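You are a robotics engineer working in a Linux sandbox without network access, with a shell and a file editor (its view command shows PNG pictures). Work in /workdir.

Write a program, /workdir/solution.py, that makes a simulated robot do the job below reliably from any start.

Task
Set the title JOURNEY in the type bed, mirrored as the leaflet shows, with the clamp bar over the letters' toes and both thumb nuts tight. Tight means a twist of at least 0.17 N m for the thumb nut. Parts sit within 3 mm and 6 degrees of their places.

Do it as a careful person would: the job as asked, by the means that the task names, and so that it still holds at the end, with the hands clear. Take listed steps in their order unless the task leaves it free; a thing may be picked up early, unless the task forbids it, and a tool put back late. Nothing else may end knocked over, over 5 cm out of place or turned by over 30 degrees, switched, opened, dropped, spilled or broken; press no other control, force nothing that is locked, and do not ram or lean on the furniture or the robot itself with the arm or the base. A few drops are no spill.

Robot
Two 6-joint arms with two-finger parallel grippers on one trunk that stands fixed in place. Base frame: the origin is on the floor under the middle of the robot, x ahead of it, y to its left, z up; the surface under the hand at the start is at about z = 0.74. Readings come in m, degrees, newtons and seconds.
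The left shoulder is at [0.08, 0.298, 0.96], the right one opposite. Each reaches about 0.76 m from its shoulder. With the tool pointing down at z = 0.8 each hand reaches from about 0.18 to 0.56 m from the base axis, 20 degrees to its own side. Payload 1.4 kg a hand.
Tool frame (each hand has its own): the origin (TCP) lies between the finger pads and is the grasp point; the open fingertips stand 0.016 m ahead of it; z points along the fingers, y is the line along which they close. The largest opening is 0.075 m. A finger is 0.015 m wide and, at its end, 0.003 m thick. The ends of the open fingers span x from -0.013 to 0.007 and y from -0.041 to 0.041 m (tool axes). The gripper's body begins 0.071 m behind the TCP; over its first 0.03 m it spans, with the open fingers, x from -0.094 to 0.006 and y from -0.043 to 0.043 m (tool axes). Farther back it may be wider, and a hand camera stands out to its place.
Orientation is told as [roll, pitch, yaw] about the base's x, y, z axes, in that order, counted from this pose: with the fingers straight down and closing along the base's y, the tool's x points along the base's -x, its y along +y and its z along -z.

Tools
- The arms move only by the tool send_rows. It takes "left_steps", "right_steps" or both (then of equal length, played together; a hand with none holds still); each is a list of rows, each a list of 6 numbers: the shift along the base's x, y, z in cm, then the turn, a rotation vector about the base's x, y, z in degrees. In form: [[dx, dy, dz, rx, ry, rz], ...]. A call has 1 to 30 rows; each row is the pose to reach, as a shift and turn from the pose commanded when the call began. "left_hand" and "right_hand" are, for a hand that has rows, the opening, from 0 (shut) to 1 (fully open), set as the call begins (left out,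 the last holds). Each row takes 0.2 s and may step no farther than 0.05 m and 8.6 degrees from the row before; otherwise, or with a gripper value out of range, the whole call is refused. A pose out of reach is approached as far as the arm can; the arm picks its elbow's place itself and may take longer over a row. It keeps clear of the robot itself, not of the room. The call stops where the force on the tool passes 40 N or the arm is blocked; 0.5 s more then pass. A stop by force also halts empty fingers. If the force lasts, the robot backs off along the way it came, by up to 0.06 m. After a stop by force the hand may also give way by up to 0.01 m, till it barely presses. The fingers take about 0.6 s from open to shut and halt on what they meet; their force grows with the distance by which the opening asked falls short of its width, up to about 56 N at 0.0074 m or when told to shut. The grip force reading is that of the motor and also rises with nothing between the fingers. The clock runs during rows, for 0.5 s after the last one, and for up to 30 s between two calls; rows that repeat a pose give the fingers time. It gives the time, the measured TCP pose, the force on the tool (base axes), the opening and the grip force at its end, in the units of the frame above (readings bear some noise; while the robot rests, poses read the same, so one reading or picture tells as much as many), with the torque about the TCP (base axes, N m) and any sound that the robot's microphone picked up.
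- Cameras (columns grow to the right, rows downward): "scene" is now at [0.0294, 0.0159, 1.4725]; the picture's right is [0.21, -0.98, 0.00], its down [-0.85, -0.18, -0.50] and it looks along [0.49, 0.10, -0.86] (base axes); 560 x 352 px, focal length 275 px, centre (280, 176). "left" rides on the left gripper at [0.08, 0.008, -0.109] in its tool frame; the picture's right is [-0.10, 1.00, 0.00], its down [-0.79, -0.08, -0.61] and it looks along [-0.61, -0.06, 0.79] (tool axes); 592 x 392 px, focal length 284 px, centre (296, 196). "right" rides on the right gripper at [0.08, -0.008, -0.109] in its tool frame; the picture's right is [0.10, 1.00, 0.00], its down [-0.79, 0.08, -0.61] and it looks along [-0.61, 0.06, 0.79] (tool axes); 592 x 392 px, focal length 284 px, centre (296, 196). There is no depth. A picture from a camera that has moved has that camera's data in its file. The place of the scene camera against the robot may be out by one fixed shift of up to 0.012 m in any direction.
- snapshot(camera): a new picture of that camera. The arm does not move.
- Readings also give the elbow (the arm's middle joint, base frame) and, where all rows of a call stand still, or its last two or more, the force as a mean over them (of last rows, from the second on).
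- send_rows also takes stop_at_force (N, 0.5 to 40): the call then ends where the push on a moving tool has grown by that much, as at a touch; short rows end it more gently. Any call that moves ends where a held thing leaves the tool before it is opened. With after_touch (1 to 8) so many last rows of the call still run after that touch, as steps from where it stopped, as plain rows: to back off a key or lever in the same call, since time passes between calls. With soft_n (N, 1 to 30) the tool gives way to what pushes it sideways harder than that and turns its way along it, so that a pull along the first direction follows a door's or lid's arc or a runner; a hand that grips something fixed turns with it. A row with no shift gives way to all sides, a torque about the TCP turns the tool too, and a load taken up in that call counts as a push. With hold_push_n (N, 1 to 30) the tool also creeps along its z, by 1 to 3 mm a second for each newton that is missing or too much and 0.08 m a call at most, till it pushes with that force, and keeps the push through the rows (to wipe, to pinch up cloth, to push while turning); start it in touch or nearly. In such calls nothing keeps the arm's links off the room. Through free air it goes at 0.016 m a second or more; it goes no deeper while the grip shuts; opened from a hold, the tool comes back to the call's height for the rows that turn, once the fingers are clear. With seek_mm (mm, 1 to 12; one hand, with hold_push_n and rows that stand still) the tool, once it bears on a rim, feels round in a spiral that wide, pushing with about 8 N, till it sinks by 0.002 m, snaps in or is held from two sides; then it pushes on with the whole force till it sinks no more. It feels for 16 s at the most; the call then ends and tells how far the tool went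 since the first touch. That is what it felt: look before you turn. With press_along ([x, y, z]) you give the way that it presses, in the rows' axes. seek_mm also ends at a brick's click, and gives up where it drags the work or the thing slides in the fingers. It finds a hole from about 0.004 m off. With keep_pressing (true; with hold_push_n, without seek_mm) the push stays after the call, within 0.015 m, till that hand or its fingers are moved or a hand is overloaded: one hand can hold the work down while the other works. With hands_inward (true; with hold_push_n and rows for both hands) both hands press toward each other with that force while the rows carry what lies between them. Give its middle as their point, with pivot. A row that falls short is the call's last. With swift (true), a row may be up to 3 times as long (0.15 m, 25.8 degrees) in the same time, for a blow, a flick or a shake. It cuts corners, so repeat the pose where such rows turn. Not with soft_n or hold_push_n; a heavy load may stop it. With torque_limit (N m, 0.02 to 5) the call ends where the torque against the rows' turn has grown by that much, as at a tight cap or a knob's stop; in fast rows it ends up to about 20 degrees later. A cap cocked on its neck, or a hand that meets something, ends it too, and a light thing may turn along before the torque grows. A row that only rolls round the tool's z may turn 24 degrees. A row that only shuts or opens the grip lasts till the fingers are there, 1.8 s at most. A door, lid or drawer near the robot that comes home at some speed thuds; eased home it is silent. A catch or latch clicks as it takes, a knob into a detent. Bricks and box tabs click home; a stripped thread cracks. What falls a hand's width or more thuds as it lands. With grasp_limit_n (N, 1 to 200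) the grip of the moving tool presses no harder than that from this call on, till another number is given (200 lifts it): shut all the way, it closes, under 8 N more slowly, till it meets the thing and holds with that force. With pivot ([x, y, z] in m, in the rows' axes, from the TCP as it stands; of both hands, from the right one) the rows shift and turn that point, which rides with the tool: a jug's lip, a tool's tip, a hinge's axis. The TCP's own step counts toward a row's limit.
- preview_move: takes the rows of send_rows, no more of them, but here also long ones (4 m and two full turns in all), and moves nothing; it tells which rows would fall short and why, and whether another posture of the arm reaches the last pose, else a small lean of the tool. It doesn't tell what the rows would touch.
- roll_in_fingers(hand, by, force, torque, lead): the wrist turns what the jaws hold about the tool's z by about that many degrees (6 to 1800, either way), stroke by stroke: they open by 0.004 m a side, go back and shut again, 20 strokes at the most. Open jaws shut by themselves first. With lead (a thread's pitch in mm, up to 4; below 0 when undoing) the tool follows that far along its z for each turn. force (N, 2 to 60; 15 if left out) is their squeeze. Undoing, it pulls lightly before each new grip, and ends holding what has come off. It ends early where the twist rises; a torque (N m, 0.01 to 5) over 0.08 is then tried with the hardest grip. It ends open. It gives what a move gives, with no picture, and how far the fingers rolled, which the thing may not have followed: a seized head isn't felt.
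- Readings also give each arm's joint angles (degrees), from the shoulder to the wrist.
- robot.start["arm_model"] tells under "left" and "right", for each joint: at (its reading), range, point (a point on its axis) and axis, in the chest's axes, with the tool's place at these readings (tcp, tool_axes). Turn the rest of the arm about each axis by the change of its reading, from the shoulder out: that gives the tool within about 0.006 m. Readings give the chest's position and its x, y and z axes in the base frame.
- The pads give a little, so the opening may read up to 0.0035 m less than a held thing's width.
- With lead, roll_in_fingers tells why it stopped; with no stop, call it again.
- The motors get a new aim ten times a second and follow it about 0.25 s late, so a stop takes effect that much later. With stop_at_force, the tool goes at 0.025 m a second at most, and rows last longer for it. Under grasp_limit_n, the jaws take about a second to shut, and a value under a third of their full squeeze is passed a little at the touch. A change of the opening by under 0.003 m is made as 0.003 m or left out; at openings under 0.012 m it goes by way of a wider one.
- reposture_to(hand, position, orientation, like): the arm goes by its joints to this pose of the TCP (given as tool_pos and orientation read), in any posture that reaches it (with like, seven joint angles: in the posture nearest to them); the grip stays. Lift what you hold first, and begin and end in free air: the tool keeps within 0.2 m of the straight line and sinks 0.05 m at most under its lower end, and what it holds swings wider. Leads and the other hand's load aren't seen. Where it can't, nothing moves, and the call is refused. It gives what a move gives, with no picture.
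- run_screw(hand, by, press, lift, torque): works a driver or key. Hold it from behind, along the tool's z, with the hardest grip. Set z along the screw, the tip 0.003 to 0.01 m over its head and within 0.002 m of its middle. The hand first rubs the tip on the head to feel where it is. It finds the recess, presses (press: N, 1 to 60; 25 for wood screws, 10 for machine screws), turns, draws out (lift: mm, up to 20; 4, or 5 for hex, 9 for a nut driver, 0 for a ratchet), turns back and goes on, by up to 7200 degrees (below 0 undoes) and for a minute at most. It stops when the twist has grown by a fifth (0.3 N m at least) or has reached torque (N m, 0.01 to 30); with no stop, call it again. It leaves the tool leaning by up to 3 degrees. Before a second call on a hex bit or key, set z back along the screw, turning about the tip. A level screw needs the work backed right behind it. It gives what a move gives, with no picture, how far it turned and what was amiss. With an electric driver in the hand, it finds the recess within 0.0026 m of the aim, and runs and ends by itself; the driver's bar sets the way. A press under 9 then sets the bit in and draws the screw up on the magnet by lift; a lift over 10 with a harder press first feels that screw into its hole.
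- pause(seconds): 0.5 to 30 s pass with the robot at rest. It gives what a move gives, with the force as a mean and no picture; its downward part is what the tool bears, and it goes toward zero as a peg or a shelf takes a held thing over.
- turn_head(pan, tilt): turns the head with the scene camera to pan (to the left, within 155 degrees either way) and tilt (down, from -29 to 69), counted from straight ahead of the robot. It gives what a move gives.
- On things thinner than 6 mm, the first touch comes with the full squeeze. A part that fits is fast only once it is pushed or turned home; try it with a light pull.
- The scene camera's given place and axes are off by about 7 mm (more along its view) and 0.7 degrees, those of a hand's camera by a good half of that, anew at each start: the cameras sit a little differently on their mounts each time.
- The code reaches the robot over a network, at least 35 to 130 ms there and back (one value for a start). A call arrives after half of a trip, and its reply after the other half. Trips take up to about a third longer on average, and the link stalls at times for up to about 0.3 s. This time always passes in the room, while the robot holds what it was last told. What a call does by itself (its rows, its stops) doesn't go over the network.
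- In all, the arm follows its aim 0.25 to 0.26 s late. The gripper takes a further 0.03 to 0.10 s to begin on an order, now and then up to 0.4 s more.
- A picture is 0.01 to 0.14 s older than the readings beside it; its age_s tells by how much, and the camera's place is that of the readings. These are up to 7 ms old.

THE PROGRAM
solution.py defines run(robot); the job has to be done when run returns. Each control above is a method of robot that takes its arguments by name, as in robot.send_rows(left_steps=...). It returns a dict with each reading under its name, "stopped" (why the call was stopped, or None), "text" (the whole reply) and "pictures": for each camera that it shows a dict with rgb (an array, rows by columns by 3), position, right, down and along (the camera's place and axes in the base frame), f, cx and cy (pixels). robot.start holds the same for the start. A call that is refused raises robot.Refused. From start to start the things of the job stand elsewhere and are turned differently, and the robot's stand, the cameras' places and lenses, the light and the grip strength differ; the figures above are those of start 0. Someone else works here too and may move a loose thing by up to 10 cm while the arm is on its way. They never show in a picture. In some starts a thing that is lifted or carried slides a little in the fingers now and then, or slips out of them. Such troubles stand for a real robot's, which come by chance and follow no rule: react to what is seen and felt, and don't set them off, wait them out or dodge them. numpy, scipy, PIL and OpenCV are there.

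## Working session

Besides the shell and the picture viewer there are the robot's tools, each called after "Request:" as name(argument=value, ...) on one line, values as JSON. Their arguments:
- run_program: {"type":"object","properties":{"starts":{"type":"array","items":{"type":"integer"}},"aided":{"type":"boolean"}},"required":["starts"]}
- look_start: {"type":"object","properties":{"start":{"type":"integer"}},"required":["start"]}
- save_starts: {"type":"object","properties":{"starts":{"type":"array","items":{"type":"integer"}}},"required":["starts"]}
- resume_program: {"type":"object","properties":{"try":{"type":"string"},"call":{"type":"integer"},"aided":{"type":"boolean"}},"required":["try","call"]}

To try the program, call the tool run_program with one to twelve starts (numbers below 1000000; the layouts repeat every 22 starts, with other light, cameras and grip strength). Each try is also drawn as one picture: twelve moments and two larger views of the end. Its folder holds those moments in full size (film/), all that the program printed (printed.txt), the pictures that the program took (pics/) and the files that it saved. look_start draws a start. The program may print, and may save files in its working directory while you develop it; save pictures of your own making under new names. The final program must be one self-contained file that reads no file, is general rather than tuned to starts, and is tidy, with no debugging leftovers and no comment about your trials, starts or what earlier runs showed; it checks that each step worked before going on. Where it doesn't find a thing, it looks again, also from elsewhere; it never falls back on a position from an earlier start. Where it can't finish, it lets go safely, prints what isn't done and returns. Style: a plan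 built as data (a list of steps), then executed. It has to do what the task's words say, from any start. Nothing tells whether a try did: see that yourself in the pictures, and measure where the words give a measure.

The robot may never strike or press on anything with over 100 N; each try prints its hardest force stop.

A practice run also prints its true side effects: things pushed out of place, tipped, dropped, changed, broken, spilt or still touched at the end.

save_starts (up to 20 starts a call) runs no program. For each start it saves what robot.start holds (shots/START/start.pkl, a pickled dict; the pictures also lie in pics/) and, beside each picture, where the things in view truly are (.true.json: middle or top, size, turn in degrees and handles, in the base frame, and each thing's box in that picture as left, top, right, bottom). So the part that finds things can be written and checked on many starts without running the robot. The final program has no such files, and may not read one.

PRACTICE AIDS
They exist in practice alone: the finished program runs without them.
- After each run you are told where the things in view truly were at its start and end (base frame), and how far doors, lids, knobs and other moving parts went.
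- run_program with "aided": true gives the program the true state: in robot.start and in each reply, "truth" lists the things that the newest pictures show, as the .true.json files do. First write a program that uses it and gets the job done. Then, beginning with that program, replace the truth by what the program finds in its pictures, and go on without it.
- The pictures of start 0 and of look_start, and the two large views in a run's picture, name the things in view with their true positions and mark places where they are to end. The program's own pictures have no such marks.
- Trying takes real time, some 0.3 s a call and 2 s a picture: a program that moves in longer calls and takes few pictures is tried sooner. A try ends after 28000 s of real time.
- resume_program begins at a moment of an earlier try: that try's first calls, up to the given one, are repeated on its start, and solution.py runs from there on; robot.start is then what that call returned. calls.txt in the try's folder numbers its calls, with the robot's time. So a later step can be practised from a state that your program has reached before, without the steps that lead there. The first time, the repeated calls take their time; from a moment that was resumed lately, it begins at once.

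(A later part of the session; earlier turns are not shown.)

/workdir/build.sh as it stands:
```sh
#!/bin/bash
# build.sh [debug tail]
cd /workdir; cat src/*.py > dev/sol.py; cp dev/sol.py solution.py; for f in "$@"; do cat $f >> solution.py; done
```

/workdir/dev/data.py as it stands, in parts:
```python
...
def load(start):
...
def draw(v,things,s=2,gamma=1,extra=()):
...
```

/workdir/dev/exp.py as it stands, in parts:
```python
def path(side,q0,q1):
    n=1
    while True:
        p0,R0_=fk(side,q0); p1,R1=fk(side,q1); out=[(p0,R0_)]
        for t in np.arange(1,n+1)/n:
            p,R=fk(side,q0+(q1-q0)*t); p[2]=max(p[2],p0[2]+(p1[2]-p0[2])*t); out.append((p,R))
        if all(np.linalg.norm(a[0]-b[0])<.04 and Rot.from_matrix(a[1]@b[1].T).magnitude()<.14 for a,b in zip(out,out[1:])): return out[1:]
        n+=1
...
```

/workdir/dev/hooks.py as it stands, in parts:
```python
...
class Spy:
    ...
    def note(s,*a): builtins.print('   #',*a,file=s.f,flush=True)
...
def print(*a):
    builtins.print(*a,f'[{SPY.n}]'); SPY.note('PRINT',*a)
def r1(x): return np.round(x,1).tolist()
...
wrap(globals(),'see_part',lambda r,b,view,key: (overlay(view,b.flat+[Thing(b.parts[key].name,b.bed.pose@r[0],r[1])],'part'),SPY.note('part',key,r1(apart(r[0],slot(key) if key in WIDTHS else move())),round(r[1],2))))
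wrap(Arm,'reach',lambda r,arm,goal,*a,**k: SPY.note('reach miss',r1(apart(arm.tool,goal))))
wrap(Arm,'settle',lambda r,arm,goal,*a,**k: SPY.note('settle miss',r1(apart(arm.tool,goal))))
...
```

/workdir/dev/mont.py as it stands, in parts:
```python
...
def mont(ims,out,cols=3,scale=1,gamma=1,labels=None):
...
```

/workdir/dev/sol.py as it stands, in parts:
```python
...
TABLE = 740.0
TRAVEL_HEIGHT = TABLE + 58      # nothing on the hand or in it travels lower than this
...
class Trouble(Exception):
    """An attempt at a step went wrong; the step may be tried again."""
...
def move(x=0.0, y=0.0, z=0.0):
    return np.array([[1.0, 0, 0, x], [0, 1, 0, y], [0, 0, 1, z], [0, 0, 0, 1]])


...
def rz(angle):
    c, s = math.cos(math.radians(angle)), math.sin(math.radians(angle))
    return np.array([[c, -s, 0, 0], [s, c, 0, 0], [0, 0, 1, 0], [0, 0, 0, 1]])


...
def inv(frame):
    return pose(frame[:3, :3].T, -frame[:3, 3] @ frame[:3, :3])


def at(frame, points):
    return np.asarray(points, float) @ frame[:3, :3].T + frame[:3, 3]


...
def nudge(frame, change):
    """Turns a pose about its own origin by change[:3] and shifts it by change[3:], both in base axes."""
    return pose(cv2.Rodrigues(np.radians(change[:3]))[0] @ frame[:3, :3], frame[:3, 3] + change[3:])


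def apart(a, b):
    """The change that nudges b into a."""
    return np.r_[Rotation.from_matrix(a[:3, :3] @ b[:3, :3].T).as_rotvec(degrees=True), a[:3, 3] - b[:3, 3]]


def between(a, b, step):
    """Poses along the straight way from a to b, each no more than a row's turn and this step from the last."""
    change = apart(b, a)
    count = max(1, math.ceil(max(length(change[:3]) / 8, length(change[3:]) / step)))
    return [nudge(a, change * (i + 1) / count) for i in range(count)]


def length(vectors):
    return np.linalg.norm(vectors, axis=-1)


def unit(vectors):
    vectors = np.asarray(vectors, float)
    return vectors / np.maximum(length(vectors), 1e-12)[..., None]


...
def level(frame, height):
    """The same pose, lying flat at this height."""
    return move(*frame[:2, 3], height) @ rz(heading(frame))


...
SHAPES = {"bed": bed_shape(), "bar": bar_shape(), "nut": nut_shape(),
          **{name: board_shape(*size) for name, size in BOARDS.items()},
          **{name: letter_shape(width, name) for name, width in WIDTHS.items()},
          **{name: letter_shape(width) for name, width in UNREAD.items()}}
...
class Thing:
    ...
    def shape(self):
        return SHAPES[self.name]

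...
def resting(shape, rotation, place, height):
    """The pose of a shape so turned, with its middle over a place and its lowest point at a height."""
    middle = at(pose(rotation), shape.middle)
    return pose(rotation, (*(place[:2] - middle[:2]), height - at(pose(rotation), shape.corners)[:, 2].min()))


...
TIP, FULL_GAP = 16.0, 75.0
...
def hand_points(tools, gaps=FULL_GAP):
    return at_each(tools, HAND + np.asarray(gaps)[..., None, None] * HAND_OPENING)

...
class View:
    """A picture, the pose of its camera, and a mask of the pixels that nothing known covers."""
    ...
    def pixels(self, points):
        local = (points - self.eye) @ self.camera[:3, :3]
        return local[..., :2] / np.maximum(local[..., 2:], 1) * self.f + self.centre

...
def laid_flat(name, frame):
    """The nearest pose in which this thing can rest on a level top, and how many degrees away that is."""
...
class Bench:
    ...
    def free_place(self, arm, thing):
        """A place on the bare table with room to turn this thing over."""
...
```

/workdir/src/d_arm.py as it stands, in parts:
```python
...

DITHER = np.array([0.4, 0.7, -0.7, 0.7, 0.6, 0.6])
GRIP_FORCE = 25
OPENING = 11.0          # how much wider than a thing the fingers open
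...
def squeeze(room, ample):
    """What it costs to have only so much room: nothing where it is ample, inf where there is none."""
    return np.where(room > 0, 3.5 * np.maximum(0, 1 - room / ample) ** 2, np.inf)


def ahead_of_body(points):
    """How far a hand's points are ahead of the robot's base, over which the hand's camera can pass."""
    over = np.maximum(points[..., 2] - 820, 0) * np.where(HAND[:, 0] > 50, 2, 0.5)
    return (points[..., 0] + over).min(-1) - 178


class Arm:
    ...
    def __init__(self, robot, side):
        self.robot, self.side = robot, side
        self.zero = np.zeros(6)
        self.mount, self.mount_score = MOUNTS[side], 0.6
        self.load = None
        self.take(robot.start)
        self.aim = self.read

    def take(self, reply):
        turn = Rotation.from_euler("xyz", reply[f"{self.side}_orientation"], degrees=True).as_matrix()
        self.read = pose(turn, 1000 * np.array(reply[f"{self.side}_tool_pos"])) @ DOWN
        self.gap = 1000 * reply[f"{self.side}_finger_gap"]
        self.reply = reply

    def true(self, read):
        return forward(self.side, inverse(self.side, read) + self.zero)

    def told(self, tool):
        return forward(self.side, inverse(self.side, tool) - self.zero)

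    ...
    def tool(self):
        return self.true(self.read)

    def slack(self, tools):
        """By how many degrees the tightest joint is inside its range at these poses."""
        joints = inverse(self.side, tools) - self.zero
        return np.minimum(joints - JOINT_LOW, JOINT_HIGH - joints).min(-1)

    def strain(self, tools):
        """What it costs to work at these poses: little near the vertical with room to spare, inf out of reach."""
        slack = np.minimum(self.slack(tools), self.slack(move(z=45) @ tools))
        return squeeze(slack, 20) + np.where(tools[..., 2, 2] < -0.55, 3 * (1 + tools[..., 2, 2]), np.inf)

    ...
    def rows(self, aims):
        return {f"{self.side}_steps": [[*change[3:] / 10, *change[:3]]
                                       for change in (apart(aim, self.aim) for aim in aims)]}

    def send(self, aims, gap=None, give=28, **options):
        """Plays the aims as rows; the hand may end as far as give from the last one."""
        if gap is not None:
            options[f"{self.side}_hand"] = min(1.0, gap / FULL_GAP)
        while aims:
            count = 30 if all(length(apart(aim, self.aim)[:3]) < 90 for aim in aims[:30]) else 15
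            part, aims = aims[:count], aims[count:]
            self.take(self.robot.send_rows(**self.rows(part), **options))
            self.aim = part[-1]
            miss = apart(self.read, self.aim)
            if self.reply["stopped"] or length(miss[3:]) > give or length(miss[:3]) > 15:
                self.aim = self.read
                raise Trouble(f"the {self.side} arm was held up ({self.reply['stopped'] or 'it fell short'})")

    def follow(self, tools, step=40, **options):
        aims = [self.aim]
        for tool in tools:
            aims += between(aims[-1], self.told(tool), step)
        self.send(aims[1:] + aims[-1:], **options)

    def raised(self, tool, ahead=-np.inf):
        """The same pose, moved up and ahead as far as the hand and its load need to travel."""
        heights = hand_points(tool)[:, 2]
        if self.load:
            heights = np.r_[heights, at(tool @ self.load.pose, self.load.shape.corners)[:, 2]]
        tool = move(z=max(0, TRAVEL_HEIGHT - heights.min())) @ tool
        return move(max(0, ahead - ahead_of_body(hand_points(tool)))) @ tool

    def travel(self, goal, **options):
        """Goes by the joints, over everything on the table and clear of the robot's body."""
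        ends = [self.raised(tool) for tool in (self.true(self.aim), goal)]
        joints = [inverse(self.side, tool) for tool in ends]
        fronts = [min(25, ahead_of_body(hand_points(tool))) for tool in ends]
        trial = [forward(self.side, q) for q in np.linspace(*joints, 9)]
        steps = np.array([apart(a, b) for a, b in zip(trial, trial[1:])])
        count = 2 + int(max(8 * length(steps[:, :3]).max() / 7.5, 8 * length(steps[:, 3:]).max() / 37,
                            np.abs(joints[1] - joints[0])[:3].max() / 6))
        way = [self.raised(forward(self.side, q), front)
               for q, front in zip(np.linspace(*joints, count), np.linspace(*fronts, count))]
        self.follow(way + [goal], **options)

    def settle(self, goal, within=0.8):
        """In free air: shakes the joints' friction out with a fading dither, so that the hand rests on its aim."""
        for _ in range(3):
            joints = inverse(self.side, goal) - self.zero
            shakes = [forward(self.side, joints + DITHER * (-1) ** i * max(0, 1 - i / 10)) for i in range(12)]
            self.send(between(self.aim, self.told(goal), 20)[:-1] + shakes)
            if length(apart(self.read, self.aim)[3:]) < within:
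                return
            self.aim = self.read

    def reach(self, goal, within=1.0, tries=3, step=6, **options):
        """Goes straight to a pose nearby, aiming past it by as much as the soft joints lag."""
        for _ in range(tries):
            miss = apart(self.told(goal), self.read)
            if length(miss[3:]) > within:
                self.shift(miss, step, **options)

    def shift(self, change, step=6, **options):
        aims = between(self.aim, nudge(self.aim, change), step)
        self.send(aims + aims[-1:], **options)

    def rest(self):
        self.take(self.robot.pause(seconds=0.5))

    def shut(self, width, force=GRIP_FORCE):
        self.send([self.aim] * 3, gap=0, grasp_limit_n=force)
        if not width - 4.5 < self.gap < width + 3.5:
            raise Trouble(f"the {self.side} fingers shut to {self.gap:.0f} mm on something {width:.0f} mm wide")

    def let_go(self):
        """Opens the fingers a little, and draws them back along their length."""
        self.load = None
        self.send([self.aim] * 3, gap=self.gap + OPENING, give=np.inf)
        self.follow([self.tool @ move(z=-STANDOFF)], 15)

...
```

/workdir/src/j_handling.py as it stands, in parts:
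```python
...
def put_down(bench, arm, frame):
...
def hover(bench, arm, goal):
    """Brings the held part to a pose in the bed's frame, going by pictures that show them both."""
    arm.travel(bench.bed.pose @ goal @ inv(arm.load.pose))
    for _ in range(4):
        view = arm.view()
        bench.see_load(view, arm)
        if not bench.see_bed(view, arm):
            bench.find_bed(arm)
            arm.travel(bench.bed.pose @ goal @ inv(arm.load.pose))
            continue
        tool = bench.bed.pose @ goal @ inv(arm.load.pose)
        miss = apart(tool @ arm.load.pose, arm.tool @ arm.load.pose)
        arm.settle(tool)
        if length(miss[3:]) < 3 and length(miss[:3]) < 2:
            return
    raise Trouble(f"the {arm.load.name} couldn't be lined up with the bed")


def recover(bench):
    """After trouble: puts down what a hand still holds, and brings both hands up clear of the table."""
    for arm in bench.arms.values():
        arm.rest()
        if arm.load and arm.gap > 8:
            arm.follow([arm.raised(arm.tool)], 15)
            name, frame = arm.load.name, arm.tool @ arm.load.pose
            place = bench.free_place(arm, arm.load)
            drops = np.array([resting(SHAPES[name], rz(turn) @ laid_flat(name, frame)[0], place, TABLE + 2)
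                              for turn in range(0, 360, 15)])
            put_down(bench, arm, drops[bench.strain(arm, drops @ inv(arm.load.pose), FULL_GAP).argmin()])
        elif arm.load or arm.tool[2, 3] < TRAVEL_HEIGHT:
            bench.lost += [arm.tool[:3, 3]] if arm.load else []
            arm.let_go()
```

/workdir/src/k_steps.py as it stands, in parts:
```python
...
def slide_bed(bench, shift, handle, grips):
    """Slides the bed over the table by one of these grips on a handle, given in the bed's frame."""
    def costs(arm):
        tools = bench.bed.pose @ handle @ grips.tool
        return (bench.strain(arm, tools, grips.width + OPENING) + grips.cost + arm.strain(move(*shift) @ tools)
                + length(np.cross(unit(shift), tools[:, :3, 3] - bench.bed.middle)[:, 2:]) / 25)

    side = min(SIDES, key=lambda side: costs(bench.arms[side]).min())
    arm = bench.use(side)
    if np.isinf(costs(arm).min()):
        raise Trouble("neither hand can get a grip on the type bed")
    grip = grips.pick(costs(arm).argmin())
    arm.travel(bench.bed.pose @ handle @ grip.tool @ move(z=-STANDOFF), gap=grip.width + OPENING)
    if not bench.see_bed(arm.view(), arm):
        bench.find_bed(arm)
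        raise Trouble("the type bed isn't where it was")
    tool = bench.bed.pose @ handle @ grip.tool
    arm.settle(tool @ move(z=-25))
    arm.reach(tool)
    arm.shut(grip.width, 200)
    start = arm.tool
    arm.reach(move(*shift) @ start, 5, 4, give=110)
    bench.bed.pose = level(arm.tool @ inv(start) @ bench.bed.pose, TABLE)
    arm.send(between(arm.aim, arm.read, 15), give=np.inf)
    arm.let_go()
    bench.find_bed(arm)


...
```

```bash
cd /workdir && python3 - <<'EOF'
import re
p='src/d_arm.py'; s=open(p).read()
s=s.replace("DITHER = np.array([0.4, 0.7, -0.7, 0.7, 0.6, 0.6])\n","")
a=s.index("    def send(self"); b=s.index("    def follow(")
s=s[:a]+'''    def send(self, aims, gap=None, give=28, **options):
        """Plays the aims as rows; the hand may end as far as give from the last one."""
        if gap is not None:
            options[f"{self.side}_hand"] = min(1.0, gap / FULL_GAP)
        while aims:
            count = 30 if all(length(apart(aim, self.aim)[:3]) < 90 for aim in aims[:30]) else 15
            part, aims = aims[:count], aims[count:]
            self.take(self.robot.send_rows(**self.rows(part), **options))
            self.aim = part[-1]
            if self.reply["stopped"] or f"{self.side} hand out of reach" in self.reply["text"]:
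                self.aim = self.read
                raise Trouble(f"the {self.side} arm was held up ({self.reply['stopped'] or 'out of reach'})")
            if length(apart(self.read, self.aim)[3:]) > give:
                raise Trouble(f"the {self.side} arm fell short")

'''+s[b:]
a=s.index("        self.follow(way + [goal], **options)"); b=s.index("    def rest(")
s=s[:a]+'''        self.follow(way + [goal], **options)
        if length(apart(self.read, self.aim)[3:]) > 7:
            self.aim = self.read
            self.follow([goal])

    def shift(self, change, step=6, **options):
        aims = between(self.aim, nudge(self.aim, change), step)
        self.send(aims + aims[-1:], **options)

    def reach(self, goal, within=1.0, tries=5, step=6):
        """Goes straight to a pose nearby, aiming past it by as much as the soft joints lag."""
        for _ in range(tries):
            miss = apart(self.told(goal), self.read)
            if length(miss[3:] * (1, 1, 0.7)) < within and length(miss[:3]) < within:
                return
            self.shift(miss * (1 if length(miss[3:]) > 5 else 0.7), step)

    def drag(self, shift):
        """Slides what the fingers hold over the table, easing it up a little; stops short where it sticks."""
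        start, way = self.read, unit(shift)
        for _ in range(8 + int(length(shift) / 10)):
            done = (self.read - start)[:3, 3] @ way
            change = 0.8 * apart(move(*way * min(done + 20, length(shift) + 3) + (0, 0, 2)) @ start, self.read)
            aim = nudge(self.aim, change)
            if (done > length(shift) - 5 or length(apart(aim, self.read)[3:]) > 90
                    or self.slack(self.true(aim)) < 0 or ahead_of_body(hand_points(aim, self.gap)) < 0):
                break
            self.shift(change, give=np.inf)
        self.send(between(self.aim, move(z=-2) @ self.read, 15), give=np.inf)
        return (self.read - start)[:3, 3]

'''+s[b:]
s=s.replace('''        self.load = None
        self.send([self.aim] * 3, gap=self.gap + OPENING, give=np.inf)
''','''        self.load = None
        self.send([self.aim] * 3, gap=self.gap + OPENING)
''')
open(p,'w').write(s)
p='src/j_handling.py'; s=open(p).read()
s=s.replace("arm.settle(tool @ move(z=-25))","arm.reach(tool @ move(z=-22), 1.5)").replace("arm.settle(tool)","arm.reach(tool)")
a=s.index("def recover(")
s=s[:a]+'''def withdraw(bench, arm):
    """Eases a hand, puts down what it still holds, and brings it up clear of the table."""
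    arm.rest()
    arm.send(between(arm.aim, arm.read, 15), give=np.inf)
    if arm.load and arm.gap > 8:
        arm.follow([arm.raised(arm.tool)], 15)
        name, frame = arm.load.name, arm.tool @ arm.load.pose
        place = bench.free_place(arm, arm.load)
        drops = np.array([resting(SHAPES[name], rz(turn) @ laid_flat(name, frame)[0], place, TABLE + 2)
                          for turn in range(0, 360, 15)])
        put_down(bench, arm, drops[bench.strain(arm, drops @ inv(arm.load.pose), FULL_GAP).argmin()])
    elif arm.load or arm.tool[2, 3] < TRAVEL_HEIGHT:
        bench.lost += [arm.tool[:3, 3]] if arm.load else []
        arm.let_go()


def recover(bench):
    for arm in bench.arms.values():
        for _ in range(3):
            try:
                withdraw(bench, arm)
                break
            except (Trouble, bench.robot.Refused) as trouble:
                print(f"Withdrawing: {trouble}.")
'''
open(p,'w').write(s)
p='src/k_steps.py'; s=open(p).read()
a=s.index("    arm.settle(tool @ move(z=-25))"); b=s.index("    arm.let_go()\n    bench.find_bed")
s=s[:a]+'''    arm.reach(tool @ move(z=-22), 1.5)
    arm.reach(tool)
    arm.shut(grip.width, 200)
    bench.bed.pose = level(move(*arm.drag(shift)) @ bench.bed.pose, TABLE)
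'''+s[b:]
s=s.replace("""        return (bench.strain(arm, tools, grips.width + OPENING) + grips.cost + arm.strain(move(*shift) @ tools)
""","""        leads = move(*shift + 45 * unit(shift)) @ tools
        return (bench.strain(arm, tools, grips.width + OPENING) + grips.cost + arm.strain(move(*shift) @ tools)
                + np.minimum(squeeze(ahead_of_body(hand_points(leads, 10)), 15), 4)
""")
open(p,'w').write(s)
p='dev/hooks.py'; s=open(p).read()
s=re.sub(r"wrap\(Arm,'settle'.*\n","",s)
s=s.replace("SPY.note('reach miss',r1(apart(arm.tool,goal)))","SPY.note('reach miss',r1(apart(arm.tool,goal)),'lag',r1(apart(arm.aim,arm.read)))")
open(p,'w').write(s)
EOF
cat > /tmp/opt.py <<'EOF'
STEPS=range(5)
RESUME='/workdir/runs/015_start44/step02_call70.pkl'
EOF
./build.sh dev/hooks.py /tmp/opt.py
```

```text
(no output)
```

Request:
resume_program(try="015_start44", call=70, aided=true)

```text
start 44: the program ran to its end; ended at 257 s after 64 calls; force stops 0; side effects: none; picture: runs/017_start44/film.png
truly, at the start (base frame, m): type bed middle [0.434, 0.05, 0.758], turned -65.0 degrees; wood letter middle [0.388, 0.272, 0.756], turned 68.0 degrees; wood letter middle [0.305, 0.268, 0.752], turned 107.0 degrees; wood letter middle [0.511, 0.282, 0.76], turned -59.0 degrees; wood letter middle [0.556, 0.197, 0.76], turned 49.0 degrees; wood letter middle [0.341, 0.376, 0.752], turned 146.0 degrees; wood letter middle [0.55, 0.334, 0.76], turned -140.0 degrees; wood letter middle [0.589, 0.26, 0.76], turned 14.0 degrees; clamp bar middle [0.44, -0.123, 0.763], turned 2.0 degrees; thumb nut middle [0.525, -0.168, 0.757], turned 100.0 degrees; clamp board middle [0.465, -0.232, 0.744], turned -90.0 degrees; spare letter middle [0.497, 0.35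, 0.76], turned -87.0 degrees; spare letter middle [0.433, 0.23, 0.76], turned -96.0 degrees; letter board middle [0.5, 0.29, 0.744], turned -90.0 degrees
truly, at the end (base frame, m): type bed middle [0.354, 0.021, 0.758], turned -64.0 degrees; wood letter middle [0.392, -0.032, 0.764], turned -64.0 degrees; wood letter middle [0.383, -0.015, 0.764], turned -64.0 degrees; wood letter middle [0.341, 0.376, 0.752], turned 146.0 degrees; wood letter middle [0.55, 0.334, 0.76], turned -140.0 degrees; clamp bar middle [0.44, -0.123, 0.763], turned 2.0 degrees; thumb nut middle [0.525, -0.168, 0.757], turned 100.0 degrees; thumb nut middle [0.472, -0.205, 0.757], turned 157.0 degrees; clamp board middle [0.465, -0.232, 0.744], turned -90.0 degrees; letter board middle [0.5, 0.29, 0.744], turned -90.0 degrees; title leaflet middle [0.729, -0.018, 0.873], turned -89.0 degrees; spare letter middle [0.497, 0.35, 0.76], turned -87.0 degrees; den door knob middle [0.248, -0.941, 0.935], turned to -0.0 degrees (shut 0.0, open 50.0)
truly, parts that move: den door knob turns from 0 (shut) to 50 (open) degrees: -0 at the start, -0 to -0 on the way, -0 at the end
end; wall 131 cpu 7
```

```bash
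cd /workdir && cut -c1-260 runs/017_start44/trace.txt; ls runs/017_start44
```

```text
   # STEP 2 draw the bed within reach
71 send_rows 15r[-7.76, -17.54, -2.65, 18.83, -15.17, -100.27] left_hand=0.247 [0.5036, 0.1469, 0.8244] [-4.1, 0.2, 0.5] 0.0181 
72 send_rows 13r[-4.33, -8.9, -0.56, 10.59, -5.64, -81.07] left_hand=0.247 [0.4607, 0.0575, 0.8188] [2.0, -0.4, -0.3] 0.0181 
73 snapshot camera=left 
   # bed True 0.8 [424.2, 48.5, 739.7] -64.68 0.19 ([0.434, 0.05, 0.758], -65.0) 
74 send_rows 6r[0.05, -0.16, -2.4, 0.45, 0.21, 0.19] [0.4611, 0.0562, 0.7971] [-0.5, -0.4, -0.6] 0.0181 
75 send_rows 2r[0.01, -0.02, -0.16, 0.0, -0.01, 0.13] [0.4608, 0.0559, 0.7954] [-0.2, 0.9, 1.0] 0.0181 
   # reach miss [-0.1, 0.1, -0.2, -0.4, 0.0, 0.6] lag [0.3, 0.0, 0.3, -0.5, 0.3, -2.9]
76 send_rows 5r[0.05, -0.01, -2.26, 0.05, -0.1, 0.19] [0.462, 0.0553, 0.7724] [-3.7, 1.6, 0.3] 0.0181 
   # reach miss [0.2, -0.1, 0.3, 0.7, -0.5, -0.4] lag [0.2, 0.2, -0.0, -1.2, 0.9, -2.5]
77 send_rows 3r[0.0, 0.0, 0.0, 0.0, 0.0, 0.0] grasp_limit_n=200 left_hand=0.0 [0.4615, 0.0553, 0.7721] [0.1, 0.0, 0.6] 0.008 
78 send_rows 4r[-1.52, -0.51, 0.16, 0.0, 0.0, 0.0] [0.459, 0.0538, 0.7724] [5.1, -0.7, 0.4] 0.008 
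79 send_rows 4r[-1.53, -0.46, 0.14, 0.3, 1.57, 0.11] [0.4571, 0.0525, 0.7736] [8.2, -0.5, -1.2] 0.008 
80 send_rows 4r[-1.55, -0.41, 0.04, 0.05, 2.25, 0.0] [0.4555, 0.0514, 0.7744] [7.4, 4.2, 0.2] 0.008 
81 send_rows 4r[-1.56, -0.37, -0.02, -0.48, 2.97, -0.1] [0.4536, 0.0505, 0.7756] [11.8, 2.6, -2.6] 0.008 
82 send_rows 4r[-1.57, -0.35, -0.12, -0.34, 2.86, -0.18] [0.4403, 0.0456, 0.7741] [7.6, 4.4, -1.0] 0.008 
83 send_rows 4r[-1.58, -0.32, 0.0, -0.03, 1.32, -0.04] [0.4279, 0.0401, 0.7726] [10.2, 4.3, 0.2] 0.008 
84 send_rows 4r[-1.61, -0.22, 0.12, 0.29, 0.68, 0.06] [0.4121, 0.0341, 0.7727] [10.9, 3.0, -1.8] 0.008 
85 send_rows 4r[-1.63, -0.17, 0.11, 0.47, 0.32, 0.16] [0.3977, 0.0294, 0.7728] [10.2, 2.8, -0.6] 0.008 
86 send_rows 4r[-1.63, -0.17, 0.1, 0.65, 0.32, 0.08] [0.3771, 0.0237, 0.7729] [8.2, 5.4, -1.4] 0.008 
87 send_rows 4r[5.82, -0.28, -0.43, -1.87, -12.19, -0.29] [0.3786, 0.025, 0.7727] [-0.7, 3.1, -1.7] 0.008 
88 send_rows 3r[0.0, 0.0, 0.0, 0.0, 0.0, 0.0] left_hand=0.253 [0.3791, 0.0243, 0.7716] [0.7, -0.2, 0.4] 0.0188 
89 send_rows 5r[0.16, 0.09, 4.58, -0.09, -0.27, 0.01] [0.3796, 0.0262, 0.8141] [1.9, -1.5, -0.8] 0.0188 
90 send_rows 15r[-3.41, -2.34, 7.56, -3.67, 1.29, 84.47] [0.3447, 0.0009, 0.8902] [0.3, -1.1, 0.1] 0.0188 
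91 snapshot camera=left 
   # bed True 0.78 [343.0, 21.5, 739.8] -64.02 0.21 ([0.354, 0.021, 0.758], -64.0) 
   # STEP 3 set the J
   # plan J [377.3, 271.8, 753.6] w 26.0 tilt 22 grip [-3.0, 0.0, 31.2] [0.0, 0.0, -1.0] drop None
92 send_rows 14r[1.81, 28.08, -7.64, -16.42, -15.13, 47.64] left_hand=0.493 [0.3638, 0.2826, 0.8166] [-0.1, -0.4, 0.2] 0.0369 
93 snapshot camera=left 
   # look O:0.95@[293, 268, 751]/1 A:0.96@[420, 231, 759]/0 J:0.91@[377, 273, 754]/22 U:0.84@[496, 282, 759]/0
94 send_rows 5r[0.69, -0.27, -2.19, -0.4, -0.01, -0.47] [0.3691, 0.2794, 0.7951] [0.1, 0.8, 0.1] 0.0369 
95 send_rows 2r[0.11, 0.04, -0.03, 0.07, -0.06, -0.33] [0.3698, 0.2797, 0.7938] [-0.4, -1.4, -0.5] 0.0369 
   # reach miss [-0.1, 0.2, 0.1, -0.9, -0.3, -0.9] lag [-0.2, -0.0, -0.2, 1.0, 0.0, 0.1]
96 send_rows 5r[0.87, -0.32, -1.95, 0.03, -0.21, -0.07] [0.3783, 0.276, 0.7755] [0.4, -0.3, 0.2] 0.0369 
97 send_rows 2r[0.01, 0.03, -0.09, 0.14, -0.04, 0.09] [0.3781, 0.2765, 0.7737] [-1.1, 0.7, 0.1] 0.0369 
   # reach miss [-0.3, 0.2, -0.0, -0.4, 0.0, -0.5] lag [0.2, -0.3, -0.1, 1.5, 0.3, -0.2]
98 send_rows 3r[0.0, 0.0, 0.0, 0.0, 0.0, 0.0] grasp_limit_n=25 left_hand=0.0 [0.379, 0.2768, 0.774] [-0.3, 1.0, -0.3] 0.0253 
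99 send_rows 4r[0.0, 0.0, 3.6, 0.0, 0.0, 0.0] [0.3781, 0.2766, 0.8079] [-1.1, -0.6, -0.3] 0.0253 
100 snapshot camera=left 
   # load J 0.88 change [-0.1, 1.0, -0.1, -0.4, -0.3, 1.0] gap 25.3 z 786.5 [0.387, 0.272, 0.79]
101 send_rows 15r[4.51, -22.25, 2.94, 24.28, 1.16, -94.07] [0.4228, 0.052, 0.8385] [1.5, -0.5, -0.3] 0.0253 
102 send_rows 7r[-3.78, -8.71, -2.61, 6.62, 0.27, -34.86] [0.3845, -0.0334, 0.8124] [-3.4, 2.7, -0.1] 0.0253 
103 snapshot camera=left 
   # load J 0.89 change [-0.0, 0.2, -0.1, 0.3, -0.0, -0.5] gap 25.3 z 790.3 [0.386, -0.029, 0.793]
   # bed True 0.76 [342.8, 20.4, 740.8] -64.16 0.08 ([0.354, 0.021, 0.758], -64.0) ('load in bed', [-0.4, -0.1, 0.3, 60.3, 11.3, 37.9])
104 send_rows 2r[0.14, -0.07, 0.08, 0.21, -0.23, -0.22] [0.3866, -0.0348, 0.814] [-0.4, 0.3, 0.0] 0.0253 
   # reach miss [-0.1, 0.2, 0.0, 0.1, -0.5, 0.5] lag [0.4, -0.1, -0.1, 1.7, 1.3, -0.4]
105 send_rows 5r[0.0, 0.03, -2.22, 0.11, -0.2, -0.03] [0.3877, -0.0345, 0.7929] [0.2, 0.0, 0.5] 0.0253 
106 send_rows 2r[-0.08, 0.0, -0.08, -0.04, 0.27, -0.04] [0.3876, -0.0341, 0.7924] [-0.4, 0.6, -0.2] 0.0253 
   # reach miss [-0.2, -0.1, 0.1, 1.0, 0.3, 0.6] lag [0.5, 0.2, -0.2, -0.0, 1.0, -1.8]
107 send_rows 5r[0.62, -0.25, 0.0, 0.0, 0.0, 0.0] [0.3927, -0.0369, 0.7924] [-0.9, 0.1, -0.2] 0.0253 
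108 send_rows 4r[0.0, 0.0, -0.89, 0.0, 0.0, 0.0] [0.3926, -0.0369, 0.7913] [-1.9, 0.2, 2.5] 0.0253 
109 send_rows 4r[0.0, 0.0, -0.78, 0.0, 0.0, 0.0] [0.391, -0.0361, 0.7825] [-0.5, 0.6, 2.5] 0.0253 
110 send_rows 3r[0.0, 0.0, 0.0, 0.0, 0.0, 0.0] left_hand=0.484 [0.3922, -0.0363, 0.7801] [-0.7, 0.0, 1.5] 0.0363 
111 send_rows 5r[-0.18, 0.03, 5.12, -0.11, 0.3, 0.22] [0.3911, -0.0348, 0.8217] [-1.1, -0.3, 0.0] 0.0363 
112 snapshot camera=left 
   # bed True 0.77 [343.6, 21.1, 741.2] -63.92 0.07 ([0.354, 0.021, 0.758], -64.0) 
   # part J [-0.7, 0.4, -0.7, 1.2, 0.3, 0.5] 0.89
   # STEP 4 set the O
   # plan O [293.2, 268.4, 751.2] w 26.0 tilt 1 grip [-6.0, 0.0, 31.2] [0.0, 0.0, -1.0] drop None
113 send_rows 15r[-1.44, 19.59, 1.75, -3.12, 1.6, 104.05] left_hand=0.493 [0.378, 0.1603, 0.842] [1.7, -0.2, 0.0] 0.0363 
114 send_rows 11r[-7.3, 10.37, -2.48, -1.66, -0.06, 66.91] left_hand=0.493 [0.3042, 0.2635, 0.8166] [-0.2, -0.4, 0.2] 0.0363 
115 snapshot camera=left 
   # look A:0.85@[420, 231, 758]/1 O:0.92@[292, 268, 751]/0
116 send_rows 5r[-0.05, 0.03, -2.25, 0.26, -0.12, 0.12] [0.3057, 0.2636, 0.7968] [0.2, -0.1, 0.7] 0.0363 
117 send_rows 2r[-0.14, 0.01, -0.19, 0.17, 0.2, 0.02] [0.3041, 0.2642, 0.7944] [-0.3, -0.4, -0.3] 0.0363 
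   # reach miss [0.2, 0.1, -0.0, 0.4, 0.4, 0.2] lag [-0.0, 0.1, 0.2, -1.4, 0.5, -0.8]
118 send_rows 5r[-0.04, -0.04, -2.25, -0.18, -0.05, 0.02] [0.3034, 0.2634, 0.772] [-0.4, 1.0, 0.0] 0.0363 
   # reach miss [0.1, -0.2, 0.2, -0.3, -0.4, 0.0] lag [-0.1, 0.3, -0.0, -1.1, 0.9, -0.9]
119 send_rows 3r[0.0, 0.0, 0.0, 0.0, 0.0, 0.0] grasp_limit_n=25 left_hand=0.0 [0.3025, 0.2636, 0.7708] [-0.8, -0.6, 0.2] 0.0253 
120 send_rows 4r[0.0, 0.0, 3.6, 0.0, 0.0, 0.0] [0.3006, 0.2637, 0.8058] [0.6, 0.8, -0.7] 0.0253 
121 snapshot camera=left 
   # load O 0.83 change [-0.2, 0.3, 0.1, 1.0, 0.1, -1.7] gap 25.3 z 786.0 [0.302, 0.268, 0.786]
122 send_rows 15r[7.27, -15.56, 4.2, 2.94, 0.41, -103.96] [0.3747, 0.1096, 0.8493] [-2.8, 1.3, 0.6] 0.0253 
123 send_rows 11r[0.29, -12.32, -3.77, 1.98, -0.83, -66.82] [0.3774, -0.0154, 0.8136] [0.1, -0.4, 0.4] 0.0253 
124 snapshot camera=left 
   # load O 0.92 change [-0.1, 0.2, -0.1, 0.4, 0.0, -0.7] gap 25.3 z 794.5 [0.381, -0.014, 0.794]
   # bed True 0.76 [342.6, 20.4, 740.5] -64.03 0.06 ([0.354, 0.021, 0.758], -64.0) ('load in bed', [0.1, -0.4, 0.5, 42.3, 13.2, 42.6])
125 send_rows 2r[-0.01, -0.01, -0.25, 0.22, 0.17, -0.32] [0.3769, -0.0151, 0.81] [-0.8, -0.2, 0.2] 0.0253 
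   # reach miss [0.1, 0.1, 0.2, -0.3, 0.4, 0.0] lag [0.3, 0.0, -0.3, 0.9, 0.6, -1.2]
126 snapshot camera=left 
   # load O 0.92 change [-0.1, 0.1, -0.1, 0.0, 0.0, -0.0] gap 25.3 z 791.0 [0.381, -0.014, 0.79]
   # bed True 0.77 [342.5, 20.3, 740.6] -64.11 0.07 ([0.354, 0.021, 0.758], -64.0) ('load in bed', [0.0, 0.2, 0.4, 41.4, 13.1, 38.9])
   # reach miss [0.2, 0.1, 0.4, -0.1, 0.6, -0.0] lag [0.3, 0.0, -0.3, 0.9, 0.6, -1.2]
127 send_rows 5r[0.02, -0.07, -2.17, -0.21, -0.11, -0.38] [0.3771, -0.0161, 0.7887] [-1.6, 1.2, 0.1] 0.0253 
   # reach miss [0.3, -0.1, -0.0, -0.0, -0.3, 0.4] lag [0.0, 0.1, -0.3, 1.0, 0.8, -1.5]
128 send_rows 5r[0.66, -0.33, -0.0, 0.0, 0.0, 0.0] [0.3801, -0.0164, 0.7868] [-1.9, 1.3, 0.6] 0.0253 
129 send_rows 4r[0.0, 0.0, -0.68, 0.0, 0.0, 0.0] [0.3807, -0.0164, 0.784] [-0.5, -0.5, 2.6] 0.0253 
130 send_rows 3r[0.0, 0.0, -0.4, 0.0, 0.0, 0.0] [0.3807, -0.0164, 0.7837] [-0.7, -0.1, 4.7] 0.0253 
131 send_rows 3r[0.0, 0.0, -0.37, 0.0, 0.0, 0.0] [0.3808, -0.0164, 0.7836] [-0.7, 0.5, 4.9] 0.0253 
132 send_rows 3r[0.0, 0.0, 0.0, 0.0, 0.0, 0.0] left_hand=0.484 [0.3855, -0.0207, 0.7797] [-0.4, 0.1, 0.2] 0.0363 
133 send_rows 5r[0.02, -0.11, 5.21, -0.6, -0.49, 0.27] [0.3832, -0.0198, 0.8211] [0.2, -0.3, -0.9] 0.0363 
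134 snapshot camera=left 
   # bed True 0.79 [342.9, 20.0, 740.8] -64.06 0.07 ([0.354, 0.021, 0.758], -64.0) 
   # part O [-0.3, 0.4, -0.1, -0.2, 0.2, 2.0] 0.87
calls.txt
dbg_0073.jpg
dbg_0091.jpg
dbg_0093.jpg
dbg_0100.jpg
dbg_0103.jpg
dbg_0112.jpg
dbg_0115.jpg
dbg_0121.jpg
dbg_0124.jpg
dbg_0126.jpg
dbg_0134.jpg
film
film.png
pics
printed.txt
solution.py
step02_call70.pkl
step03_call91.pkl
step04_call112.pkl
step99_call134.pkl
trace.txt
```

View /workdir/runs/017_start44/film.png

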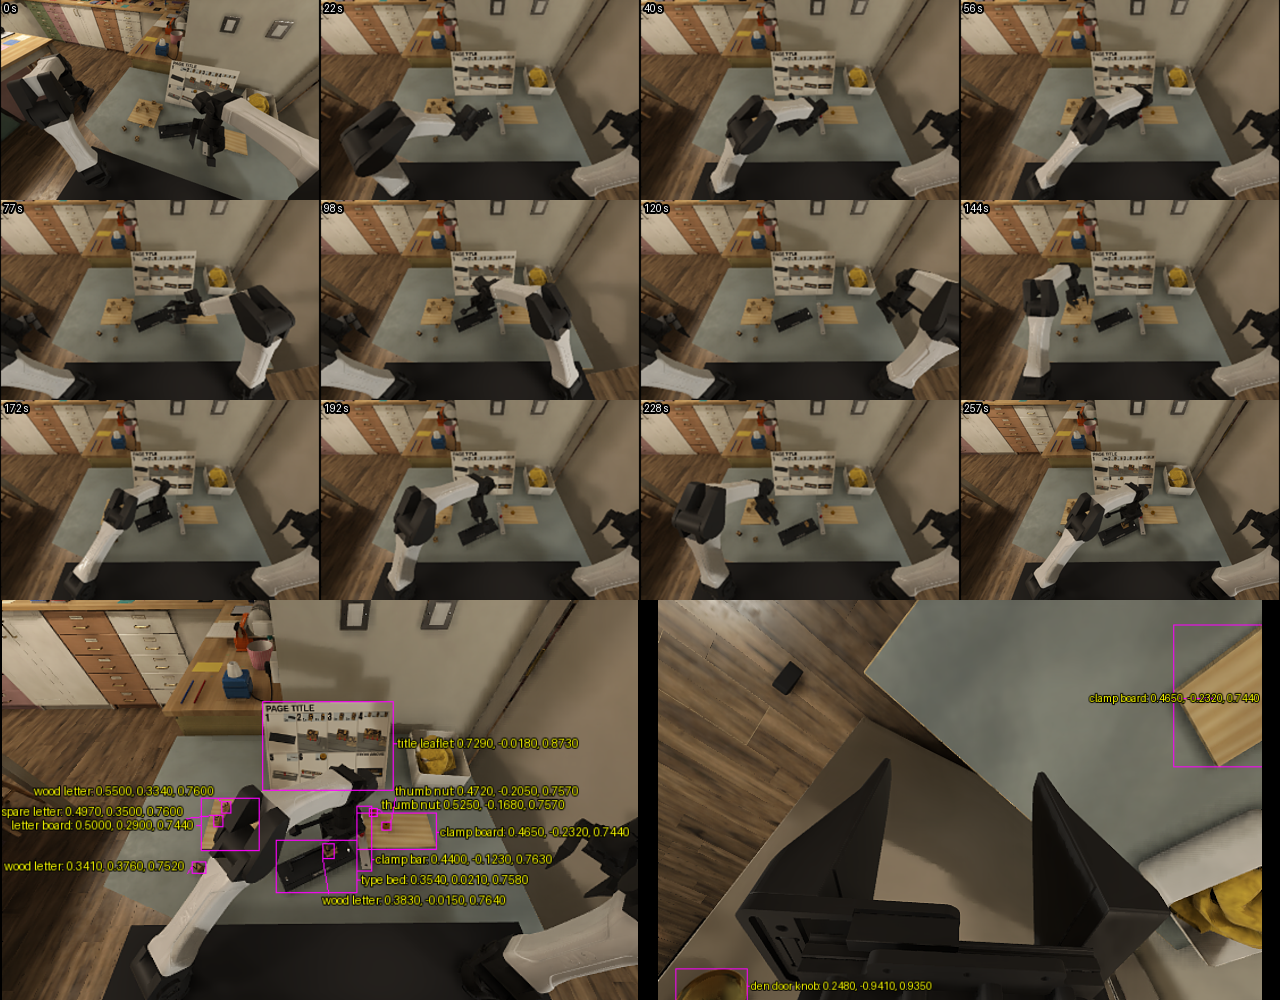

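```bash
cd /workdir && cat > dev/sheet.py <<'EOF'
import sys,cv2,numpy as np,glob
# sheet.py run n1 n2 ... [crop=x0,y0,x1,y1] [cols=3] [s=scale]
run=sys.argv[1]; o=dict(crop='292,130,892,580',cols='3',s='0.75'); ns=[]
for a in sys.argv[2:]:
    if '=' in a: k,v=a.split('='); o[k]=v
    else: ns.append(a)
x0,y0,x1,y1=map(int,o['crop'].split(',')); cols=int(o['cols']); ims=[]
for n in ns:
    im=cv2.imread(f'runs/{run}/dbg_{int(n):04d}.jpg')[y0:y1,x0:x1]
    im=cv2.resize(im,None,fx=float(o['s']),fy=float(o['s']),interpolation=cv2.INTER_AREA if float(o['s'])<1 else cv2.INTER_CUBIC); cv2.putText(im,n,(5,20),0,.7,(0,255,255),2); ims.append(im)
while len(ims)%cols: ims.append(ims[0]*0)
cv2.imwrite('/tmp/sheet.png',np.vstack([np.hstack(ims[i:i+cols]) for i in range(0,len(ims),cols)]))
EOF
python3 dev/sheet.py 017_start44 93 100 103 112 126 134
```

```text
(no output)
```

View /tmp/sheet.png

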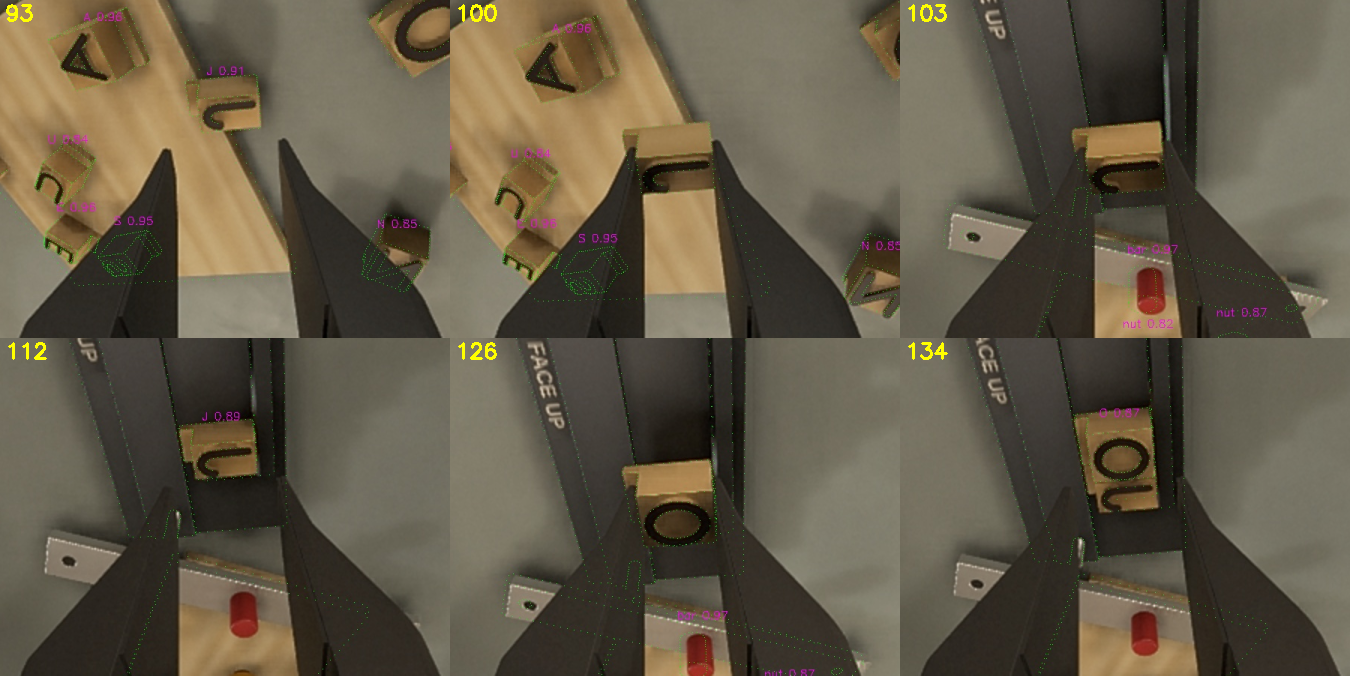

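```bash
cd /workdir && python3 - <<'EOF'
import json,glob
seen={}
for f in glob.glob('shots/0/pics/*.true.json'):
    for t in json.load(open(f))['things']: seen[(t['name'],tuple(t['size']))]=t
for k,t in seen.items(): print({a:b for a,b in t.items() if a not in('box',)})
EOF
cat dev/data.py; ls runs/015_start44/pics | head -8; cat runs/015_start44/pics/$(ls runs/015_start44/pics | grep json | sed -n 6p)
```

```text
{'name': 'type bed', 'centre': [0.434, 0.05, 0.758], 'size': [0.234, 0.084, 0.036], 'yaw': -65.0, 'tilt': 0, 'foot_top_z': [0.74, 0.776]}
{'name': 'wood letter', 'centre': [0.388, 0.272, 0.756], 'size': [0.016, 0.032, 0.023], 'yaw': 68.0, 'tilt': 22, 'foot_top_z': [0.74, 0.773]}
{'name': 'wood letter', 'centre': [0.341, 0.376, 0.752], 'size': [0.022, 0.032, 0.023], 'yaw': 146.0, 'tilt': 0, 'foot_top_z': [0.74, 0.763]}
{'name': 'wood letter', 'centre': [0.556, 0.197, 0.76], 'size': [0.02, 0.032, 0.023], 'yaw': 49.0, 'tilt': 0, 'foot_top_z': [0.748, 0.771]}
{'name': 'wood letter', 'centre': [0.55, 0.334, 0.76], 'size': [0.018, 0.032, 0.023], 'yaw': -140.0, 'tilt': 0, 'foot_top_z': [0.748, 0.771]}
{'name': 'wood letter', 'centre': [0.589, 0.26, 0.76], 'size': [0.024, 0.032, 0.023], 'yaw': 14.0, 'tilt': 0, 'foot_top_z': [0.748, 0.771]}
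{'name': 'clamp bar', 'centre': [0.44, -0.123, 0.763], 'size': [0.226, 0.027, 0.03], 'yaw': 2.0, 'tilt': 0, 'foot_top_z': [0.748, 0.778]}
{'name': 'thumb nut', 'centre': [0.472, -0.205, 0.757], 'size': [0.025, 0.025, 0.018], 'yaw': 157.0, 'tilt': 0, 'foot_top_z': [0.748, 0.766]}
{'name': 'spare letter', 'centre': [0.433, 0.23, 0.76], 'size': [0.024, 0.032, 0.023], 'yaw': -96.0, 'tilt': 0, 'foot_top_z': [0.748, 0.771]}
{'name': 'spare letter', 'centre': [0.497, 0.35, 0.76], 'size': [0.018, 0.032, 0.023], 'yaw': -87.0, 'tilt': 0, 'foot_top_z': [0.748, 0.771]}
{'name': 'letter board', 'centre': [0.5, 0.29, 0.744], 'size': [0.19, 0.2, 0.008], 'yaw': -90.0, 'tilt': 0, 'foot_top_z': [0.74, 0.748]}
{'name': 'clamp board', 'centre': [0.465, -0.232, 0.744], 'size': [0.245, 0.13, 0.008], 'yaw': -90.0, 'tilt': 0, 'foot_top_z': [0.74, 0.748]}
import sys,pickle,glob,json; sys.path.insert(0,'/workdir/dev')
from sol import *
from mont import *
def load(start):
    f=sorted(glob.glob(f'/workdir/runs/01[123]_start{start}/log.pkl'))[-1]
    L=pickle.load(open(f,'rb'))
    for k in ('cal','survey'):
        for e in L[k]: e[2]['rgb']=cv2.imdecode(e[2]['rgb'],1)
    th={(t['name'],t['centre'][0]//0.02,t['centre'][1]//0.02):t for t in L['truth']}
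    L['views']=[]
    for side,read,pic,cam,free,d in L['survey']:
        v=View(pic,cam); v.free=np.unpackbits(free).reshape(v.free.shape); v.side=side; v.d=d; v.read=read; L['views'].append(v)
    return L
def scene_view(p):
    return View(p,pose(np.array([p['right'],p['down'],p['along']]).T,1000*np.array(p['position'])))
def draw(v,things,s=2,gamma=1,extra=()):
    im=cv2.resize((255*(np.asarray(v.picture['rgb'])/255.)**gamma).astype(np.uint8),None,fx=s,fy=s,interpolation=cv2.INTER_CUBIC)
    for t in things:
        P,_=v.edges_of(t.shape,t.pose)
        for u in v.pixels(P): cv2.circle(im,tuple(np.round((u+.5)*s-.5).astype(int).tolist()),0,(0,255,0),-1)
        u=v.pixels(t.middle); cv2.putText(im,t.name.replace('letter ','').replace(' wide','')+(' %.2f'%t.score if hasattr(t,'score') else ''),(int(np.clip(u[0],-999,999)*s)-20,int(np.clip(u[1],-999,999)*s-20*s)),0,0.5,(255,0,255),1)
    for p in extra:
        u=v.pixels(np.array(p)); cv2.circle(im,(int(u[0]*s),int(u[1]*s)),3,(255,0,0),-1)
    return im
def overview(L):
    o=Overview(L['scene'],move()); b=o.things[0].pose; bed=L['bed']
    if b[:3,0]@bed[:3,0]<0: b=b@rz(180)
    return Overview(L['scene'],bed@inv(b))
def true_things(L,s):
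    th={}
    for f in glob.glob(f'/workdir/shots/{s%22}/pics/*.true.json'):
        for t in json.load(open(f))['things']: th[(t['name'],round(t['centre'][0],2),round(t['centre'][1],2))]=t
    out=list(L['truth'])
    for t in th.values():
        if all(length(np.subtract(t['centre'],u['centre']))>0.02 or t['name']!=u['name'] for u in out): out.append(t)
    return out
000_left.json
000_left.png
000_right.json
000_right.png
000_scene.json
000_scene.png
005_scene.json
005_scene.png
{"position": [0.3975, 0.1505, 0.9501], "right": [0.4457, -0.7539, 0.4827], "down": [-0.8851, -0.2903, 0.3637], "along": [-0.134, -0.5893, -0.7967], "f": 284.5, "cx": 296.0, "cy": 196.0, "age_s": 0.043}
```

```bash
cd /workdir && export OMP_NUM_THREADS=1 OPENBLAS_NUM_THREADS=1 && cat > /tmp/bedfit.py <<'EOF'
import sys; sys.path.insert(0,'/workdir/dev')
from data import *
import sol
L=load(44); e=L['cal'][0]; print(len(L['cal']),[type(x) for x in e]); print(L.keys())
EOF
python3 /tmp/bedfit.py; grep -n "cal" runs/013_start56/solution.py | tail -12
```

```text
12 [<class 'str'>, <class 'numpy.ndarray'>, <class 'dict'>, <class 'numpy.float64'>, <class 'numpy.ndarray'>, <class 'numpy.ndarray'>, <class 'numpy.ndarray'>]
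dict_keys(['cal', 'survey', 'scene', 'truth', 'bed', 'zero', 'mount', 'mounts', 'views'])
488:        dx, dy = (cv2.Sobel(np.log(self.colour), -1, *order, scale=1 / 8) for order in ((1, 0), (0, 1)))
530:            local = (points - self.eye) @ self.camera[:3, :3]
531:            pull = np.c_[normals, -(normals * local[:, :2]).sum(1) / local[:, 2]] * self.f / local[:, 2:]
552:        scale = np.float32(self.f) / np.maximum(z, 1)
554:        columns = np.clip(x * scale + np.float32(self.centre[0] + 0.5), 0, width - 1).astype(np.int32)
555:        rows = np.clip(y * scale + np.float32(self.centre[1] + 0.5), 0, height - 1).astype(np.int32)
744:    best = optimize.least_squares(misfits, np.zeros(3 + 6 * len(arms)), loss="soft_l1", f_scale=2, max_nfev=20)
754:    log=dict(cal=[],survey=[])
775:            log['cal'].append((a.side,a.read,v.picture,f.score,inv(v.camera)@f.pose,f.information,v.camera))
803:    for k in ('cal','survey'):
813:        def call(**kw):
824:        return call
```

```bash
cd /workdir && export OMP_NUM_THREADS=1 OPENBLAS_NUM_THREADS=1 && cat > /tmp/bedfit.py <<'EOF'
import sys; sys.path.insert(0,'/workdir/dev')
from data import *
import sol
ims=[]
for s,k in ((47,0),(50,2),(57,7),(60,9)):
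    L=load(s); side,read,pic,score,seen,info,cam=L['cal'][k]
    v=View(pic,cam); t=Thing('bed',cam@seen,score)
    S=4; im=draw(v,[t],S,0.6); P=v.pixels(at(t.pose,[(100,0,10)]))[0]*S
    x,y=int(np.clip(P[0]-330,0,im.shape[1]-660)),int(np.clip(P[1]-250,0,im.shape[0]-500)); ims.append(im[y:y+500,x:x+660])
mont(ims,'/tmp/sheet.png',2)
EOF
python3 /tmp/bedfit.py
```

```text
(no output)
```

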